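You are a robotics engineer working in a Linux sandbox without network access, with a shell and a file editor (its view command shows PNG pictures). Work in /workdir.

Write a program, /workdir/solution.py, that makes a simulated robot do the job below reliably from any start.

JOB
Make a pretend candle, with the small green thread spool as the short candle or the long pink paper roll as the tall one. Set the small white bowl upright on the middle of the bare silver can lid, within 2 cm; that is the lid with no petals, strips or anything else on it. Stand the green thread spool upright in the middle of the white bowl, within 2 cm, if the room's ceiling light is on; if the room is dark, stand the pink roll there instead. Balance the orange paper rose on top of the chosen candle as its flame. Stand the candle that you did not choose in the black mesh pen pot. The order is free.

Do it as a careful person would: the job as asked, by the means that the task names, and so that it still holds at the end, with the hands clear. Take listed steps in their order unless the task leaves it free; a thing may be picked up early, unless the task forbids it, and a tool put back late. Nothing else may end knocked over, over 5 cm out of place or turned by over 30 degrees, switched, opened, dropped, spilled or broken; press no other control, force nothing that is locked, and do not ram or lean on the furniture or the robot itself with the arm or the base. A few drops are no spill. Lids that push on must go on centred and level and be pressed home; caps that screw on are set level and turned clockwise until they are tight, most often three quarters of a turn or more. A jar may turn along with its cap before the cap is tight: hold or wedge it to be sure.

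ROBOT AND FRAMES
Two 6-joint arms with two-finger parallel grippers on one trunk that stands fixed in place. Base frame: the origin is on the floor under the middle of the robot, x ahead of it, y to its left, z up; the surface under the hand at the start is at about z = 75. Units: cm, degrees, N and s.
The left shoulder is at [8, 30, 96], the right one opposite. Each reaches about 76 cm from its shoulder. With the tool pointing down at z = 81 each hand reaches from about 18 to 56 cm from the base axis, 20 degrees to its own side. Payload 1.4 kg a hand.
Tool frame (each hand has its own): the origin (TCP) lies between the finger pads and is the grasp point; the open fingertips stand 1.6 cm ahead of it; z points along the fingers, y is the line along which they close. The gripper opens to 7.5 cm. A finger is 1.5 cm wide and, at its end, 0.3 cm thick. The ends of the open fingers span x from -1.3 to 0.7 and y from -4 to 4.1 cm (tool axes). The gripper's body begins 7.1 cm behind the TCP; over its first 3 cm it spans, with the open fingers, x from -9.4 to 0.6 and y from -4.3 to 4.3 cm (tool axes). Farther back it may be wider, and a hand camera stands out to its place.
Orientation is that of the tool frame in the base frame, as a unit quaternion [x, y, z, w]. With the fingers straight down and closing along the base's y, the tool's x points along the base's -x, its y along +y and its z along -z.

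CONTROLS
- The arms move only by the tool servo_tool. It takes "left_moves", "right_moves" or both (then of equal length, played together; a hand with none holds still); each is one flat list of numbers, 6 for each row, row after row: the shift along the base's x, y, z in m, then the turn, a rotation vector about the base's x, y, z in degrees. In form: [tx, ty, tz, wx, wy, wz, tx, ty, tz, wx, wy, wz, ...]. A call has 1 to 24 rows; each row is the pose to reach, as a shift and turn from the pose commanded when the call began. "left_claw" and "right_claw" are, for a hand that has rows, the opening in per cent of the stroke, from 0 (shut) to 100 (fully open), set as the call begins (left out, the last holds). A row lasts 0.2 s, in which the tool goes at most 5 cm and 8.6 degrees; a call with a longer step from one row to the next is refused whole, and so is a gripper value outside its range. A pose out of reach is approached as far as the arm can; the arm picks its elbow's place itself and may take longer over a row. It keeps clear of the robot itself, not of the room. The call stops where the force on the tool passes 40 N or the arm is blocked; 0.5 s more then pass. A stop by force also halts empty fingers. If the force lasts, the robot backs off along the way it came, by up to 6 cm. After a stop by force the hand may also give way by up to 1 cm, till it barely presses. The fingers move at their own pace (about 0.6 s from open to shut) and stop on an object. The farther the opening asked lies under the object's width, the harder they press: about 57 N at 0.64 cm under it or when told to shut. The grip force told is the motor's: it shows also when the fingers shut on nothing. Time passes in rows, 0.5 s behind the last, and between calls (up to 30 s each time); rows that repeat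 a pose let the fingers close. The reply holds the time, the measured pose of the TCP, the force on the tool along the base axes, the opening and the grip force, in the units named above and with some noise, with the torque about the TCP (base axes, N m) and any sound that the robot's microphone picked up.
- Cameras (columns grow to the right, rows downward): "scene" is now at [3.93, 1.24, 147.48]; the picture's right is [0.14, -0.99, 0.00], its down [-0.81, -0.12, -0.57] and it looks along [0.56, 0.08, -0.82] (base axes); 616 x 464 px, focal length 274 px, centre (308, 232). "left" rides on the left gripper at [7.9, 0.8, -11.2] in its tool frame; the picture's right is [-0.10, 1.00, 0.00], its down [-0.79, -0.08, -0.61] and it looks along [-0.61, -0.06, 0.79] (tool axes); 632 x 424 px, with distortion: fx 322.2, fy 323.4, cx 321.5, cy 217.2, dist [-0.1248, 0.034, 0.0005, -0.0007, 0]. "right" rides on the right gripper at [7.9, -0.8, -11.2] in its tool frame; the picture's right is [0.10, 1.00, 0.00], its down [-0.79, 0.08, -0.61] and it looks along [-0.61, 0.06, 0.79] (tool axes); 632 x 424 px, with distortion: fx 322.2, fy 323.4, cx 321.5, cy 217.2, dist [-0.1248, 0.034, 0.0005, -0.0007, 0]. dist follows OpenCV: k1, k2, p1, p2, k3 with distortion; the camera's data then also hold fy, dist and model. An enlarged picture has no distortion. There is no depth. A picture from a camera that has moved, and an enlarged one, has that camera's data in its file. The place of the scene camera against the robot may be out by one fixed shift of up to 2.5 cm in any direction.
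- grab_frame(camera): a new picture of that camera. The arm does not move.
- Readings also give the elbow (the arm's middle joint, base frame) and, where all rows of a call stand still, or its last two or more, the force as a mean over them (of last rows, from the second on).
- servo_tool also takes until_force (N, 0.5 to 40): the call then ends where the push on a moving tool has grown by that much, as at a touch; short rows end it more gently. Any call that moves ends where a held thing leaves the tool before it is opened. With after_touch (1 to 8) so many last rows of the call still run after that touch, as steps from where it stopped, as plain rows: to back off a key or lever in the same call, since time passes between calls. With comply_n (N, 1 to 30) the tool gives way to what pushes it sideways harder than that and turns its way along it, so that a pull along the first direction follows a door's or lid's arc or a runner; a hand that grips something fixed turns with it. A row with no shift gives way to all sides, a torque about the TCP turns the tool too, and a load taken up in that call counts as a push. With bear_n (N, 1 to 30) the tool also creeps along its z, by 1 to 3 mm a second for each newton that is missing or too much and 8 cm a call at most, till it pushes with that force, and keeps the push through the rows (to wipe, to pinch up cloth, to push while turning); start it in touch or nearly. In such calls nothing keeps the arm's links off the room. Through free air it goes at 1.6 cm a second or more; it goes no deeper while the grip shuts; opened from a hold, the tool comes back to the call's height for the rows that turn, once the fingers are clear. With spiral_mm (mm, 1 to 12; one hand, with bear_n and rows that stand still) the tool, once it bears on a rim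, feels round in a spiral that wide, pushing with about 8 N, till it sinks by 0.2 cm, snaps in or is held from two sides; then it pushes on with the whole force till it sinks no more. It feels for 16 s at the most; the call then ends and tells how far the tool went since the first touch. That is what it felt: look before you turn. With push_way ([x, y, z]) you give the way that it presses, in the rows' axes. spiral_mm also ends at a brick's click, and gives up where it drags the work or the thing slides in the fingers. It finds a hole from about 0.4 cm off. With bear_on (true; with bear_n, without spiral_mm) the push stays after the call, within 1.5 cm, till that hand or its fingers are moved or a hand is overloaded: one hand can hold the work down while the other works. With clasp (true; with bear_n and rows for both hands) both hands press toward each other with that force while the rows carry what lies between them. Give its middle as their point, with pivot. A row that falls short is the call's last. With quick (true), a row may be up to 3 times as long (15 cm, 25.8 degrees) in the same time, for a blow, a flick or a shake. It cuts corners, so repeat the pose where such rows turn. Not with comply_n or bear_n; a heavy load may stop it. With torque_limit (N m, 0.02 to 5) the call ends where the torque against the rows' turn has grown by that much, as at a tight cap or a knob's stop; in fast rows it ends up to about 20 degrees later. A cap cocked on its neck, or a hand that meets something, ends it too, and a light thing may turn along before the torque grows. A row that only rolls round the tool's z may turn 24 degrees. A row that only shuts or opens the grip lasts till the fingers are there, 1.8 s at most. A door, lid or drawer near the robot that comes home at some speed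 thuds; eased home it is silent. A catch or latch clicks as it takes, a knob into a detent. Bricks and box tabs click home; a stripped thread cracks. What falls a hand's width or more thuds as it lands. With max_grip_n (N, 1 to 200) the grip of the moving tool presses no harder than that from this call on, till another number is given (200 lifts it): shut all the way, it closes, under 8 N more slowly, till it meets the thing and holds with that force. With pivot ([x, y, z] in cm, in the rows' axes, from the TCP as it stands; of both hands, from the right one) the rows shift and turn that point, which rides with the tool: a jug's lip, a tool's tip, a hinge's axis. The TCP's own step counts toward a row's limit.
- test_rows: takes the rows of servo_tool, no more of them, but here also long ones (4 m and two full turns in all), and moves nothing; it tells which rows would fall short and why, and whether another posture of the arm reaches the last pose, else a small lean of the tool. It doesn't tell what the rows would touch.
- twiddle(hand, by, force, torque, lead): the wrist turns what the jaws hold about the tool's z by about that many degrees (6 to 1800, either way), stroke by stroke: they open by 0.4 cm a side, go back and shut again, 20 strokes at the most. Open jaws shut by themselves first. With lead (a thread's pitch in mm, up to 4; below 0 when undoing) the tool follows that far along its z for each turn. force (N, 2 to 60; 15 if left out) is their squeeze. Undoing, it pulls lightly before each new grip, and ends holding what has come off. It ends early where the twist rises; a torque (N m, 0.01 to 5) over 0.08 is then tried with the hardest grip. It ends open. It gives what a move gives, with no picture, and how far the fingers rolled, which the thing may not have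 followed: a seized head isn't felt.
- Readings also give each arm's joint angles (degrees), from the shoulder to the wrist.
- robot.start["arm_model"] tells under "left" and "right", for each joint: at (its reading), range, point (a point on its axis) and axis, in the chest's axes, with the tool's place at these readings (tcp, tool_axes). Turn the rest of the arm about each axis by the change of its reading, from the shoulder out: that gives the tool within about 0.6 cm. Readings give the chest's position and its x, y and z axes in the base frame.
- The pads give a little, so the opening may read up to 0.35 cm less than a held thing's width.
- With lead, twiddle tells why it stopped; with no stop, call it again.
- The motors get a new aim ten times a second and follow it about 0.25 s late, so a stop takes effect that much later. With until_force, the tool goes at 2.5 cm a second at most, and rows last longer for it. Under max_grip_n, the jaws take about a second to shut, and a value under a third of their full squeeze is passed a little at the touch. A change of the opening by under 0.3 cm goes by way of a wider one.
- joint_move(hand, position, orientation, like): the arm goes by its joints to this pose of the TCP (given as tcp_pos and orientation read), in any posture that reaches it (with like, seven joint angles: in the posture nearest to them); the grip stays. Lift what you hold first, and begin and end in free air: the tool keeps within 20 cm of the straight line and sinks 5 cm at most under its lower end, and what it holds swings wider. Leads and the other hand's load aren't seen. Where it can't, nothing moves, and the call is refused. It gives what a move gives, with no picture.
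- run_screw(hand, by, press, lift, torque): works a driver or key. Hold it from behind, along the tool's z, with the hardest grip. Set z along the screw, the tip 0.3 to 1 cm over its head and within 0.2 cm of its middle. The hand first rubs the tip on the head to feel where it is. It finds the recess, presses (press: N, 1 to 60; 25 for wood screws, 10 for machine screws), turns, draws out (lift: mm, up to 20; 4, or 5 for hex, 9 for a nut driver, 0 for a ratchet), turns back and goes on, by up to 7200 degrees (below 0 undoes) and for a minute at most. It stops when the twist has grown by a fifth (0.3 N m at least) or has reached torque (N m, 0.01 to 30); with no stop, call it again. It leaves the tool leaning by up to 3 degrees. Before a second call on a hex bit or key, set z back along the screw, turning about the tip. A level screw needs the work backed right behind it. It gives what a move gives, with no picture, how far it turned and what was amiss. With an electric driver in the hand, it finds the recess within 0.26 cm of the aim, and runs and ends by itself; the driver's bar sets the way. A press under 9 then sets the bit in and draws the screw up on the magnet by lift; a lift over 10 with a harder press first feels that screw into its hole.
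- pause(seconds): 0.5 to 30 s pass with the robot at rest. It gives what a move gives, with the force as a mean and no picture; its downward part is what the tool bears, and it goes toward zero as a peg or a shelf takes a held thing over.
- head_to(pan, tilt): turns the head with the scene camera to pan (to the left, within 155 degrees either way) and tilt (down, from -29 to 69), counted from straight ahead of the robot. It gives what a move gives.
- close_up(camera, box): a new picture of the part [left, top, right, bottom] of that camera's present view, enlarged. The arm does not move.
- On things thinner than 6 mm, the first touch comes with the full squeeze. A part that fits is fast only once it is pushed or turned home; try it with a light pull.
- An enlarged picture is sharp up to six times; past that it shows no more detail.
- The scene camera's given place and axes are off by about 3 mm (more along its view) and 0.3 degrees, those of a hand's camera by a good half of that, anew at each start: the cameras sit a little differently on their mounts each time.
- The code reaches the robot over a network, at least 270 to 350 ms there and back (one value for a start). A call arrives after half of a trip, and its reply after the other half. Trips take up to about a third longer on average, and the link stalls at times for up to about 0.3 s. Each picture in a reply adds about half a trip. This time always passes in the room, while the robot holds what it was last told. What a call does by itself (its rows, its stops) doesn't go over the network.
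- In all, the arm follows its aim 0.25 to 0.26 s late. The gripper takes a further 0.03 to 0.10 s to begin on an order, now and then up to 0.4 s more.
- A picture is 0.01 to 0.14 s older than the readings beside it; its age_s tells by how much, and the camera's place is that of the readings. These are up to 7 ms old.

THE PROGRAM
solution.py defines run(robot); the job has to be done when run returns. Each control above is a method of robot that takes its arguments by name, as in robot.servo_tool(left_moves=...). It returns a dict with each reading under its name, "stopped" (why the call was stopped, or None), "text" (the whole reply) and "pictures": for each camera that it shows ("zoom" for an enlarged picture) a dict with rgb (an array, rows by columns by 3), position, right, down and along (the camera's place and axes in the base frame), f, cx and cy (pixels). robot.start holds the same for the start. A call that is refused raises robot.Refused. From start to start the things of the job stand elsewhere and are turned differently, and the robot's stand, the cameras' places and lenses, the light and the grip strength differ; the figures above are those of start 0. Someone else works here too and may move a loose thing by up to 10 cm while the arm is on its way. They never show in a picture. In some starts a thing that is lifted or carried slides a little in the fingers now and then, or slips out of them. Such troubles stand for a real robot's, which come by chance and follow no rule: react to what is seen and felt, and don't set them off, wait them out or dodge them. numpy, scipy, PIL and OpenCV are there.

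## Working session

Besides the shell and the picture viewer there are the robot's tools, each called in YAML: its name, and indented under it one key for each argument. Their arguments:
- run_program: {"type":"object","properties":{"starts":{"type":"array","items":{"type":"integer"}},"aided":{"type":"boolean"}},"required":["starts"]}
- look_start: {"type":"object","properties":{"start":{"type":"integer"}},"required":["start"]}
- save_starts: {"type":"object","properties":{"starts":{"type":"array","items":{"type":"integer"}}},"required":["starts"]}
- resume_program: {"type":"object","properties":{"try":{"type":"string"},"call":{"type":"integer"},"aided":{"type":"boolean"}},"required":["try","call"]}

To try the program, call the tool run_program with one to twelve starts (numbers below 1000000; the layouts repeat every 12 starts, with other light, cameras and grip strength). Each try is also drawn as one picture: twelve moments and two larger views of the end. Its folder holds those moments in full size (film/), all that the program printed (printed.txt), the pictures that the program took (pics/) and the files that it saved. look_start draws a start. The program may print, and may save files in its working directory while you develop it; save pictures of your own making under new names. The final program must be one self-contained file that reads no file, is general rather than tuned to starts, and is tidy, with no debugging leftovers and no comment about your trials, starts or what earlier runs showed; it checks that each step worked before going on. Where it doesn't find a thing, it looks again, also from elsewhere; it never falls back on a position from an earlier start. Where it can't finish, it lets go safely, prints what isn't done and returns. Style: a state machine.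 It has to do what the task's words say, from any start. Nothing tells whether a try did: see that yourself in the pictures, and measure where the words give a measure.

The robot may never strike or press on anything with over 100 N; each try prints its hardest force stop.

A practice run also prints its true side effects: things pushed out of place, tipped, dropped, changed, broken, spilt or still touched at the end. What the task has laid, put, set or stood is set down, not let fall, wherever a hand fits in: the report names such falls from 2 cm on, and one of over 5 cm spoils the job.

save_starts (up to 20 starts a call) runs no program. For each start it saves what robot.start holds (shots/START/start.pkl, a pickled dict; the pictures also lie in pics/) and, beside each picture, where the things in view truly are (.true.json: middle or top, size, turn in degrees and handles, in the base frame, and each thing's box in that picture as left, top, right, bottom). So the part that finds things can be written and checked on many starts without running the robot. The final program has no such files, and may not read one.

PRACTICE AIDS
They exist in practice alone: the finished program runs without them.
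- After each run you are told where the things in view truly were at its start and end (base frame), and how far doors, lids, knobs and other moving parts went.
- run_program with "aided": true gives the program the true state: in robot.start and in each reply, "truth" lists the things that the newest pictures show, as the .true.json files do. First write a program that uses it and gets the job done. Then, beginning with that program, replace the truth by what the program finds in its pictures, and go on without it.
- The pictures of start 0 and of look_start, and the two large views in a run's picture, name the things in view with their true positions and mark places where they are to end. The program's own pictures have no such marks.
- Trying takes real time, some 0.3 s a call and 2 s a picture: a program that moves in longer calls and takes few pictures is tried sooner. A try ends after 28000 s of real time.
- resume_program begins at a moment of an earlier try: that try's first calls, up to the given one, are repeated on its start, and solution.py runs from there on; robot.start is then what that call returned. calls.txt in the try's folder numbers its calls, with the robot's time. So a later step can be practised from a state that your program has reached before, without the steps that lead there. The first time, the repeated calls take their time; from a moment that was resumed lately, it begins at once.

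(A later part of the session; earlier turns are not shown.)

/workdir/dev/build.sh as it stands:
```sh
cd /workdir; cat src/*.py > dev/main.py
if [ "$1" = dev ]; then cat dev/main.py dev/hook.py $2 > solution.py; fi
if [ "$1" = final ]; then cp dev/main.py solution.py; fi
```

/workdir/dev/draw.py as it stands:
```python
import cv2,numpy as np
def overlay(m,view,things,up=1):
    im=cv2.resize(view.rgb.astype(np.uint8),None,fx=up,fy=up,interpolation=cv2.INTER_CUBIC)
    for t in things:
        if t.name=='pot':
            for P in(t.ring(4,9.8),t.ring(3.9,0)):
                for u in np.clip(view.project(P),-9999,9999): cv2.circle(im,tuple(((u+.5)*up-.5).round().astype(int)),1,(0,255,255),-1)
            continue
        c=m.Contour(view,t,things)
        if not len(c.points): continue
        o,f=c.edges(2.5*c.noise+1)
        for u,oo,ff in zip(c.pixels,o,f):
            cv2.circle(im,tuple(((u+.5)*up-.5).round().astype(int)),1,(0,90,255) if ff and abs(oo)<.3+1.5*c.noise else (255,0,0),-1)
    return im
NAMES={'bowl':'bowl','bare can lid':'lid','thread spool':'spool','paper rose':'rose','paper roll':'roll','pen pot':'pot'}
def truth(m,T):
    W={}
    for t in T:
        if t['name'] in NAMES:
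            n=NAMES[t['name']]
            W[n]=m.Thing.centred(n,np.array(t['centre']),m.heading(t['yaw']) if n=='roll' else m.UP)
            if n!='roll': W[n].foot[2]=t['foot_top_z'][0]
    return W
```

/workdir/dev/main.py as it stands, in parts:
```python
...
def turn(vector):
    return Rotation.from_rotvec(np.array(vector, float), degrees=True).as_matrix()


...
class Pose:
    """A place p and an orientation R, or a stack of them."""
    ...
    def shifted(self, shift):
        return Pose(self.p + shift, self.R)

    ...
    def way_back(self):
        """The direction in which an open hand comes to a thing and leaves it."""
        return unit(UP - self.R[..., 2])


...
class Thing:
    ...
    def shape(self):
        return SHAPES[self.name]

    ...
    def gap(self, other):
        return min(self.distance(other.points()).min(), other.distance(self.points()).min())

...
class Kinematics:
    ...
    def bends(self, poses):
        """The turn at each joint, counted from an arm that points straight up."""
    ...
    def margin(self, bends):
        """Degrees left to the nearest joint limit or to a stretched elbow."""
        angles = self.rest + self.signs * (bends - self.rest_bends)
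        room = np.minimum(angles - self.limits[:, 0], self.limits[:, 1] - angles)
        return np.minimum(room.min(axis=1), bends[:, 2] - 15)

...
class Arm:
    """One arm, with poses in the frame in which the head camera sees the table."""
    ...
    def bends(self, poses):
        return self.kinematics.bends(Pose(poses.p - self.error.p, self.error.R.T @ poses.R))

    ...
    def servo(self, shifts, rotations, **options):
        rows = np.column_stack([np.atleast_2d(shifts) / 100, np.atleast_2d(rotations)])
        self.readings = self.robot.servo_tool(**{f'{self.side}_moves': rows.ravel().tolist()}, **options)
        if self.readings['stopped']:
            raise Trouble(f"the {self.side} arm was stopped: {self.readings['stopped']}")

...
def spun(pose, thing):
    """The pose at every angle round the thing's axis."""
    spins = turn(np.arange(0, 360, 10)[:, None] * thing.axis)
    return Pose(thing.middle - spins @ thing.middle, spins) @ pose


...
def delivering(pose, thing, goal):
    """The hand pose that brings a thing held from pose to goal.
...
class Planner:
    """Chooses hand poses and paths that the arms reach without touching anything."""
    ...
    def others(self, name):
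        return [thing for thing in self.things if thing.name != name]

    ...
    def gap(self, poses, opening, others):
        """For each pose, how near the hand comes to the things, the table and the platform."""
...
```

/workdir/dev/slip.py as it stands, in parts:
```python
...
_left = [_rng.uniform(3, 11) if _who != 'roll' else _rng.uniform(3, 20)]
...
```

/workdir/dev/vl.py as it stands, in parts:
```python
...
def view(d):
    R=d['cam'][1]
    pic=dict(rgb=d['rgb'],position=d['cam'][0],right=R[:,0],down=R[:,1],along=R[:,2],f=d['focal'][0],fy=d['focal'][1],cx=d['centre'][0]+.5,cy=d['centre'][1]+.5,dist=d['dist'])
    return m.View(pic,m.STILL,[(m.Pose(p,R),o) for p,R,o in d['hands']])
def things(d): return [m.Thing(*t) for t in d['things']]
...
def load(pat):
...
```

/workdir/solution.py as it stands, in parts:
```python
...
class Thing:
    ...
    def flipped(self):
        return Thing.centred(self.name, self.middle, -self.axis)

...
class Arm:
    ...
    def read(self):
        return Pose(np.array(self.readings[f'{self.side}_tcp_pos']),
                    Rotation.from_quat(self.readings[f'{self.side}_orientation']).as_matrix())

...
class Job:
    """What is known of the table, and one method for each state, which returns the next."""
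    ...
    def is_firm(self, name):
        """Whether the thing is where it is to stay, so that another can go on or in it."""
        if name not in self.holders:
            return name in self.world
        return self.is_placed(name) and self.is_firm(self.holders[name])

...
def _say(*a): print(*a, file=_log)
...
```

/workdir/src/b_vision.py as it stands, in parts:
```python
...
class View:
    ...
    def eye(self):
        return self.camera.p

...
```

```bash
cd /workdir && cat dev/slip.py > dev/slip2.py && cat >> dev/slip2.py <<'E'
if _start // 1000 == 99:
    _left.clear(); _lies = [1, 1]
    _tri2 = triangulate
    def triangulate(head, hand, name, world):
        r = _tri2(head, hand, name, world)
        if r and name == 'rose' and _lies: _lies.pop(); _say('  FAULT lie'); return r.flipped()
        return r
    _init2 = Job.__init__
    def _i2(self, robot):
        _init2(self, robot); self.holders = {k: v for k, v in self.holders.items() if k != 'roll'}
    Job.__init__ = _i2
    _insp = Job.inspect
    def _in(self):
        if len(_lies) == 2 and self.is_firm('spool'): self.doubted.add('rose')
        return _insp(self)
    Job.inspect = _in
E
sh dev/build.sh dev dev/slip2.py && python3 -c "import ast;ast.parse(open('solution.py').read())"
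```

```text
(no output)
```

run_program:
  starts: [81009,82014,99000,99001,99002,99003]
  aided: true

```text
start 81009: the program ran to its end; ended at 468 s after 265 calls; force stops 0; side effects: none; picture: runs/024_start81009/film.png
truly, at the start (base frame, cm): bowl middle [46.5, 16.2, 76.9], turned -21.0 degrees; bare can lid middle [35.6, 1.4, 75.1], turned 127.0 degrees; thread spool middle [26.5, 16.8, 77.1], turned -121.0 degrees; bead bowl top [46.5, 16.2, 75.7], turned -21.0 degrees; paper rose middle [49.3, -5.5, 76.2], turned 56.0 degrees; paper roll middle [36.7, -25.6, 76.1], turned -47.0 degrees; pen pot middle [45.1, -43.1, 79.9], turned -116.0 degrees; hot glue stick middle [63.1, 33.8, 88.4], slid to 0.0 (shut 0.0, open 4.4); water bowl middle [39.0, 51.0, 77.8], turned -90.0 degrees; paper sheet middle [67.0, -32.0, 75.1]; glue gun middle [72.1, 35.4, 83.8], turned 10.0 degrees; sponge middle [57.5, 55.0, 76.6]; battery pack middle [70.0, 35.0, 76.1], turned 10.0 degrees; paper sheet middle [68.3, -14.9, 75.0]; can lid with two petals middle [76.0, -21.9, 79.1], turned -90.0 degrees; paper scrap middle [72.4, 10.0, 79.0]
truly, at the end (base frame, cm): bowl middle [36.3, 1.4, 77.0], turned -80.0 degrees; bare can lid middle [35.6, 1.4, 75.1], turned 127.0 degrees; thread spool middle [36.6, 1.6, 78.0], turned -142.0 degrees; bead bowl top [36.3, 1.4, 75.9], turned -80.0 degrees; paper rose middle [36.7, 1.7, 81.3], turned 135.0 degrees; paper roll middle [36.7, -25.6, 76.1], turned -47.0 degrees; pen pot middle [45.1, -43.1, 79.9], turned -116.0 degrees; water bowl middle [39.0, 51.0, 77.8], turned -90.0 degrees; hot glue stick middle [63.1, 33.8, 88.4], slid to 0.0 (shut 0.0, open 4.4); sponge middle [57.5, 55.0, 76.6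]
truly, parts that move: hot glue stick slides from 0 (shut) to 44 (open) mm: 0 at the start, 0 to 0 on the way, 0 at the end; glue gun switch slides from 0 (shut) to 12 (open) mm: 0 at the start, 0 to 0 on the way, 0 at the end; glue gun trigger slides from 0 (shut) to 10 (open) mm: -0 at the start, -0 to -0 on the way, -0 at the end
SLIP rose 9.9
The room is lit, so the spool is the candle.
Moving the bowl to the lid with the left hand.
Moving the spool to the bowl with the right hand.
Moving the rose to the spool with the right hand.
Trouble while in CARRY: injected drop
Taking a closer look at the rose.
Moving the rose to a free spot with the right hand.
Taking a closer look at the rose.
Moving the rose to the spool with the left hand.
Trouble while in APPROACH: the rose is not where it was
Taking a closer look at the rose.
Moving the rose to the spool with the right hand.
The candle is made and the spare one stands in the pen pot.

start 82014: the program ran to its end; ended at 398 s after 227 calls; force stops 0; side effects: none; picture: runs/024_start82014/film.png
truly, at the start (base frame, cm): bowl middle [44.0, 26.0, 76.9], turned 133.0 degrees; bare can lid middle [43.9, 11.0, 75.1], turned -98.0 degrees; thread spool middle [30.9, 21.5, 77.1], turned 153.0 degrees; bead bowl top [44.0, 26.0, 75.7], turned 133.0 degrees; paper rose middle [35.8, -20.9, 76.2], turned 117.0 degrees; paper roll middle [27.5, -4.3, 76.1], turned -45.0 degrees; pen pot middle [32.7, -29.9, 79.9], turned 2.0 degrees; hot glue stick middle [58.1, 33.8, 88.4], slid to 0.0 (shut 0.0, open 4.4); glue gun switch middle [62.0, 34.5, 90.7], slid to 0.0 (shut 0.0, open 1.2); water bowl middle [34.0, 51.0, 77.8], turned -90.0 degrees; glue gun middle [67.1, 35.4, 83.8], turned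 10.0 degrees; paper sheet middle [62.0, -32.0, 75.1]; battery pack middle [65.0, 35.0, 76.1], turned 10.0 degrees; sponge middle [52.5, 55.0, 76.6]; paper sheet middle [63.3, -14.9, 75.0]; can lid with two petals middle [71.0, -21.9, 79.1], turned -90.0 degrees
truly, at the end (base frame, cm): bowl middle [44.0, 10.9, 77.0], turned 132.0 degrees; bare can lid middle [43.9, 11.0, 75.1], turned -98.0 degrees; thread spool middle [44.1, 11.0, 78.0], turned 171.0 degrees; bead bowl top [44.0, 10.9, 75.9], turned 132.0 degrees; paper rose middle [44.3, 11.0, 81.3], turned 163.0 degrees; paper roll middle [27.5, -4.3, 76.1], turned -45.0 degrees; pen pot middle [32.7, -29.9, 79.9], turned 2.0 degrees; water bowl middle [34.0, 51.0, 77.8], turned -90.0 degrees; hot glue stick middle [58.1, 33.8, 88.4], slid to 0.0 (shut 0.0, open 4.4); sponge middle [52.5, 55.0, 76.6]; glue gun middle [67.1, 35.4, 83.8], turned 10.0 degrees; paper sheet middle [62.0, -32.0, 75.1]
truly, parts that move: hot glue stick slides from 0 (shut) to 44 (open) mm: 0 at the start, 0 to 0 on the way, 0 at the end; glue gun switch slides from 0 (shut) to 12 (open) mm: 0 at the start, 0 to 0 on the way, 0 at the end
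SLIP rose 4.6
The room is lit, so the spool is the candle.
Moving the bowl to the lid with the left hand.
Moving the spool to the bowl with the left hand.
Moving the rose to the spool with the left hand.
Trouble while in CARRY: injected drop
Taking a closer look at the rose.
Moving the rose to a free spot with the right hand.
Taking a closer look at the rose.
Moving the rose to the spool with the right hand.
The candle is made and the spare one stands in the pen pot.

start 99000: the program ran to its end; ended at 463 s after 225 calls; force stops 0; side effects: none; picture: runs/024_start99000/film.png
truly, at the start (base frame, cm): bowl middle [44.2, 21.2, 76.9], turned -67.0 degrees; bare can lid middle [49.7, 6.2, 75.1], turned 176.0 degrees; thread spool middle [37.5, 8.9, 77.1], turned 36.0 degrees; bead bowl top [44.2, 21.2, 75.7], turned -67.0 degrees; paper rose middle [55.6, -3.0, 76.2], turned -34.0 degrees; paper roll middle [41.4, -7.6, 76.1], turned 39.0 degrees; pen pot middle [50.8, -26.4, 79.9], turned -47.0 degrees; water bowl middle [44.0, 56.0, 77.8], turned -90.0 degrees; paper sheet middle [72.0, -27.0, 75.1]; glue gun middle [77.1, 40.4, 83.8], turned 10.0 degrees; battery pack middle [75.0, 40.0, 76.1], turned 10.0 degrees; sponge middle [62.5, 60.0, 76.6]; paper sheet middle [73.3, -9.9, 75.0]; paper scrap middle [77.4, 15.0, 79.0]; wiping cloth middle [79.9, 20.3, 75.1]; paper scrap middle [79.2, 12.5, 79.0]
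truly, at the end (base frame, cm): bowl middle [50.3, 6.1, 77.0], turned -64.0 degrees; bare can lid middle [49.8, 6.2, 75.1], turned 176.0 degrees; thread spool middle [50.5, 6.0, 78.0], turned 36.0 degrees; bead bowl top [50.3, 6.1, 75.9], turned -64.0 degrees; paper rose middle [50.5, 6.1, 81.3], turned -131.0 degrees; paper roll middle [41.3, -7.4, 76.1], turned 38.0 degrees; pen pot middle [50.8, -26.4, 79.9], turned -47.0 degrees; water bowl middle [44.0, 56.0, 77.8], turned -90.0 degrees; hot glue stick middle [68.1, 38.8, 88.4], slid to 0.0 (shut 0.0, open 4.4)
truly, parts that move: hot glue stick slides from 0 (shut) to 44 (open) mm: 0 at the start, 0 to 0 on the way, 0 at the end; glue gun trigger slides from 0 (shut) to 10 (open) mm: -0 at the start, -0 to -0 on the way, -0 at the end
SLIP roll 5.1
The room is lit, so the spool is the candle.
Moving the bowl to the lid with the left hand.
Moving the spool to the bowl with the left hand.
Taking a closer look at the rose.
Moving the rose to a free spot with the left hand.
Trouble while in APPROACH: the rose is not where it was
Taking a closer look at the rose.
Moving the rose to a free spot with the right hand.
Taking a closer look at the rose.
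Moving the rose to the spool with the left hand.
The candle is made and the spare one stands in the pen pot.

start 99001: the program ran to its end; ended at 518 s after 269 calls; force stops 0; side effects: none; picture: runs/024_start99001/film.png
truly, at the start (base frame, cm): bowl middle [48.0, 34.3, 76.9], turned 71.0 degrees; bare can lid middle [50.0, 6.0, 75.1], turned 91.0 degrees; thread spool middle [45.7, 24.2, 77.1], turned -104.0 degrees; bead bowl top [48.0, 34.3, 75.7], turned 71.0 degrees; paper rose middle [50.7, -13.0, 76.2], turned 54.0 degrees; paper roll middle [34.5, -5.4, 76.1], turned 102.0 degrees; pen pot middle [45.5, -30.2, 79.9], turned -42.0 degrees; water bowl middle [39.0, 56.0, 77.8], turned -90.0 degrees; paper sheet middle [67.0, -27.0, 75.1]; glue gun middle [72.1, 40.4, 83.8], turned 10.0 degrees; battery pack middle [70.0, 40.0, 76.1], turned 10.0 degrees; sponge middle [57.5, 60.0, 76.6]; paper scrap middle [72.4, 15.0, 79.0]; paper sheet middle [68.3, -9.9, 75.0]; wiping cloth middle [74.9, 20.3, 75.1]; can lid with two petals middle [76.0, -16.9, 79.1], turned -90.0 degrees
truly, at the end (base frame, cm): bowl middle [50.3, 6.0, 77.0], turned 65.0 degrees; bare can lid middle [50.0, 6.0, 75.1], turned 91.0 degrees; thread spool middle [50.3, 5.8, 78.0], turned -128.0 degrees; bead bowl top [50.3, 6.0, 75.9], turned 65.0 degrees; paper rose middle [50.6, 5.9, 81.3], turned 83.0 degrees; paper roll middle [34.5, -5.4, 76.1], turned 102.0 degrees; pen pot middle [45.5, -30.2, 79.9], turned -42.0 degrees; water bowl middle [39.0, 56.0, 77.8], turned -90.0 degrees; hot glue stick middle [63.1, 38.8, 88.4], slid to 0.0 (shut 0.0, open 4.4); sponge middle [57.5, 60.0, 76.6]
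truly, parts that move: hot glue stick slides from 0 (shut) to 44 (open) mm: 0 at the start, 0 to 0 on the way, 0 at the end; glue gun switch slides from 0 (shut) to 12 (open) mm: 0 at the start, 0 to 0 on the way, 0 at the end; stapler arm turns from 0 (shut) to 9 (open) degrees: -0 at the start, -0 to -0 on the way, -0 at the end
SLIP roll 16.8
The room is lit, so the spool is the candle.
Moving the bowl to the lid with the left hand.
Moving the spool to the bowl with the left hand.
Taking a closer look at the rose.
Moving the rose to a free spot with the right hand.
Taking a closer look at the rose.
Moving the rose to a free spot with the right hand.
Trouble while in APPROACH: the rose is not where it was
Taking a closer look at the rose.
Moving the rose to a free spot with the right hand.
Moving the rose to the spool with the right hand.
The candle is made and the spare one stands in the pen pot.

start 99002: the program ran to its end; ended at 616 s after 317 calls; force stops 0; side effects: none; picture: runs/024_start99002/film.png
truly, at the start (base frame, cm): bowl middle [54.5, 8.5, 76.9], turned 9.0 degrees; bare can lid middle [49.1, -4.3, 75.1], turned 26.0 degrees; thread spool middle [44.6, 15.0, 77.1], turned -62.0 degrees; bead bowl top [54.5, 8.5, 75.7], turned 9.0 degrees; paper rose middle [48.5, -19.8, 76.2], turned -83.0 degrees; paper roll middle [32.2, -6.0, 76.1], turned 80.0 degrees; pen pot middle [45.2, -37.1, 79.9], turned 23.0 degrees; water bowl middle [44.0, 51.0, 77.8], turned -90.0 degrees; hot glue stick middle [68.1, 33.8, 88.4], slid to 0.0 (shut 0.0, open 4.4); paper sheet middle [72.0, -32.0, 75.1]; glue gun middle [77.1, 35.4, 83.8], turned 10.0 degrees; sponge middle [62.5, 55.0, 76.6]; battery pack middle [75.0, 35.0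, 76.1], turned 10.0 degrees; paper sheet middle [73.3, -14.9, 75.0]; can lid with two petals middle [81.0, -21.9, 79.1], turned -90.0 degrees; paper scrap middle [77.4, 10.0, 79.0]
truly, at the end (base frame, cm): bowl middle [49.5, -4.6, 77.0], turned -5.0 degrees; bare can lid middle [49.1, -4.3, 75.1], turned 26.0 degrees; thread spool middle [49.7, -4.8, 78.0], turned -62.0 degrees; bead bowl top [49.5, -4.6, 75.9], turned -5.0 degrees; paper rose middle [49.6, -4.8, 81.3], turned -129.0 degrees; paper roll middle [32.2, -6.0, 76.1], turned 80.0 degrees; pen pot middle [45.2, -37.1, 79.9], turned 23.0 degrees; water bowl middle [44.0, 51.0, 77.8], turned -90.0 degrees
truly, parts that move: hot glue stick slides from 0 (shut) to 44 (open) mm: 0 at the start, 0 to 0 on the way, 0 at the end; glue gun switch slides from 0 (shut) to 12 (open) mm: 0 at the start, 0 to 0 on the way, 0 at the end
SLIP roll 17.4
The room is lit, so the spool is the candle.
Moving the bowl to the lid with the left hand.
Moving the spool to the bowl with the left hand.
Taking a closer look at the rose.
Moving the rose to a free spot with the right hand.
Taking a closer look at the rose.
Moving the rose to a free spot with the right hand.
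Taking a closer look at the rose.
Moving the rose to a free spot with the right hand.
Taking a closer look at the rose.
Moving the rose to the spool with the right hand.
The candle is made and the spare one stands in the pen pot.

start 99003: the program ran to its end; ended at 363 s after 176 calls; force stops 0; side effects: orange rose tipped; picture: runs/024_start99003/film.png
truly, at the start (base frame, cm): bowl middle [43.0, 25.5, 76.9], turned -94.0 degrees; bare can lid middle [43.6, 12.1, 75.1], turned -13.0 degrees; thread spool middle [33.9, 25.5, 77.1], turned 137.0 degrees; bead bowl top [43.0, 25.5, 75.7], turned -94.0 degrees; paper rose middle [47.1, -10.2, 76.2], turned 17.0 degrees; paper roll middle [35.0, -6.0, 76.1], turned -90.0 degrees; pen pot middle [50.7, -22.6, 79.9], turned 107.0 degrees; water bowl middle [39.0, 56.0, 77.8], turned -90.0 degrees; paper sheet middle [67.0, -27.0, 75.1]; glue gun middle [72.1, 40.4, 83.8], turned 10.0 degrees; battery pack middle [70.0, 40.0, 76.1], turned 10.0 degrees; sponge middle [57.5, 60.0, 76.6]; paper scrap middle [72.4, 15.0, 79.0]; paper sheet middle [68.3, -9.9, 75.0]; wiping cloth middle [74.9, 20.3, 75.1]; can lid with two petals middle [76.0, -16.9, 79.1], turned -90.0 degrees
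truly, at the end (base frame, cm): bowl middle [44.0, 12.2, 77.0], turned -77.0 degrees; bare can lid middle [43.6, 12.1, 75.1], turned -13.0 degrees; thread spool middle [44.1, 12.1, 78.0], turned 168.0 degrees; bead bowl top [44.0, 12.2, 75.9], turned -77.0 degrees; paper rose middle [40.0, -7.1, 77.4], turned 107.0 degrees; paper roll middle [35.0, -6.0, 76.1], turned -90.0 degrees; pen pot middle [50.7, -22.6, 79.9], turned 107.0 degrees; water bowl middle [39.0, 56.0, 77.8], turned -90.0 degrees; hot glue stick middle [63.1, 38.8, 88.4], slid to 0.0 (shut 0.0, open 4.4); sponge middle [57.5, 60.0, 76.6]
truly, parts that move: hot glue stick slides from 0 (shut) to 44 (open) mm: 0 at the start, 0 to 0 on the way, 0 at the end; glue gun trigger slides from 0 (shut) to 10 (open) mm: -0 at the start, -0 to -0 on the way, -0 at the end
SLIP roll 6.3
The room is lit, so the spool is the candle.
Moving the bowl to the lid with the left hand.
Moving the spool to the bowl with the left hand.
Taking a closer look at the rose.
Moving the rose to a free spot with the left hand.
Taking a closer look at the rose.
Moving the rose to a free spot with the right hand.
Trouble while in CARRY: there is no way to set the rose down
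Taking a closer look at the rose.
Not done: the rose is not on or in the spool.
```

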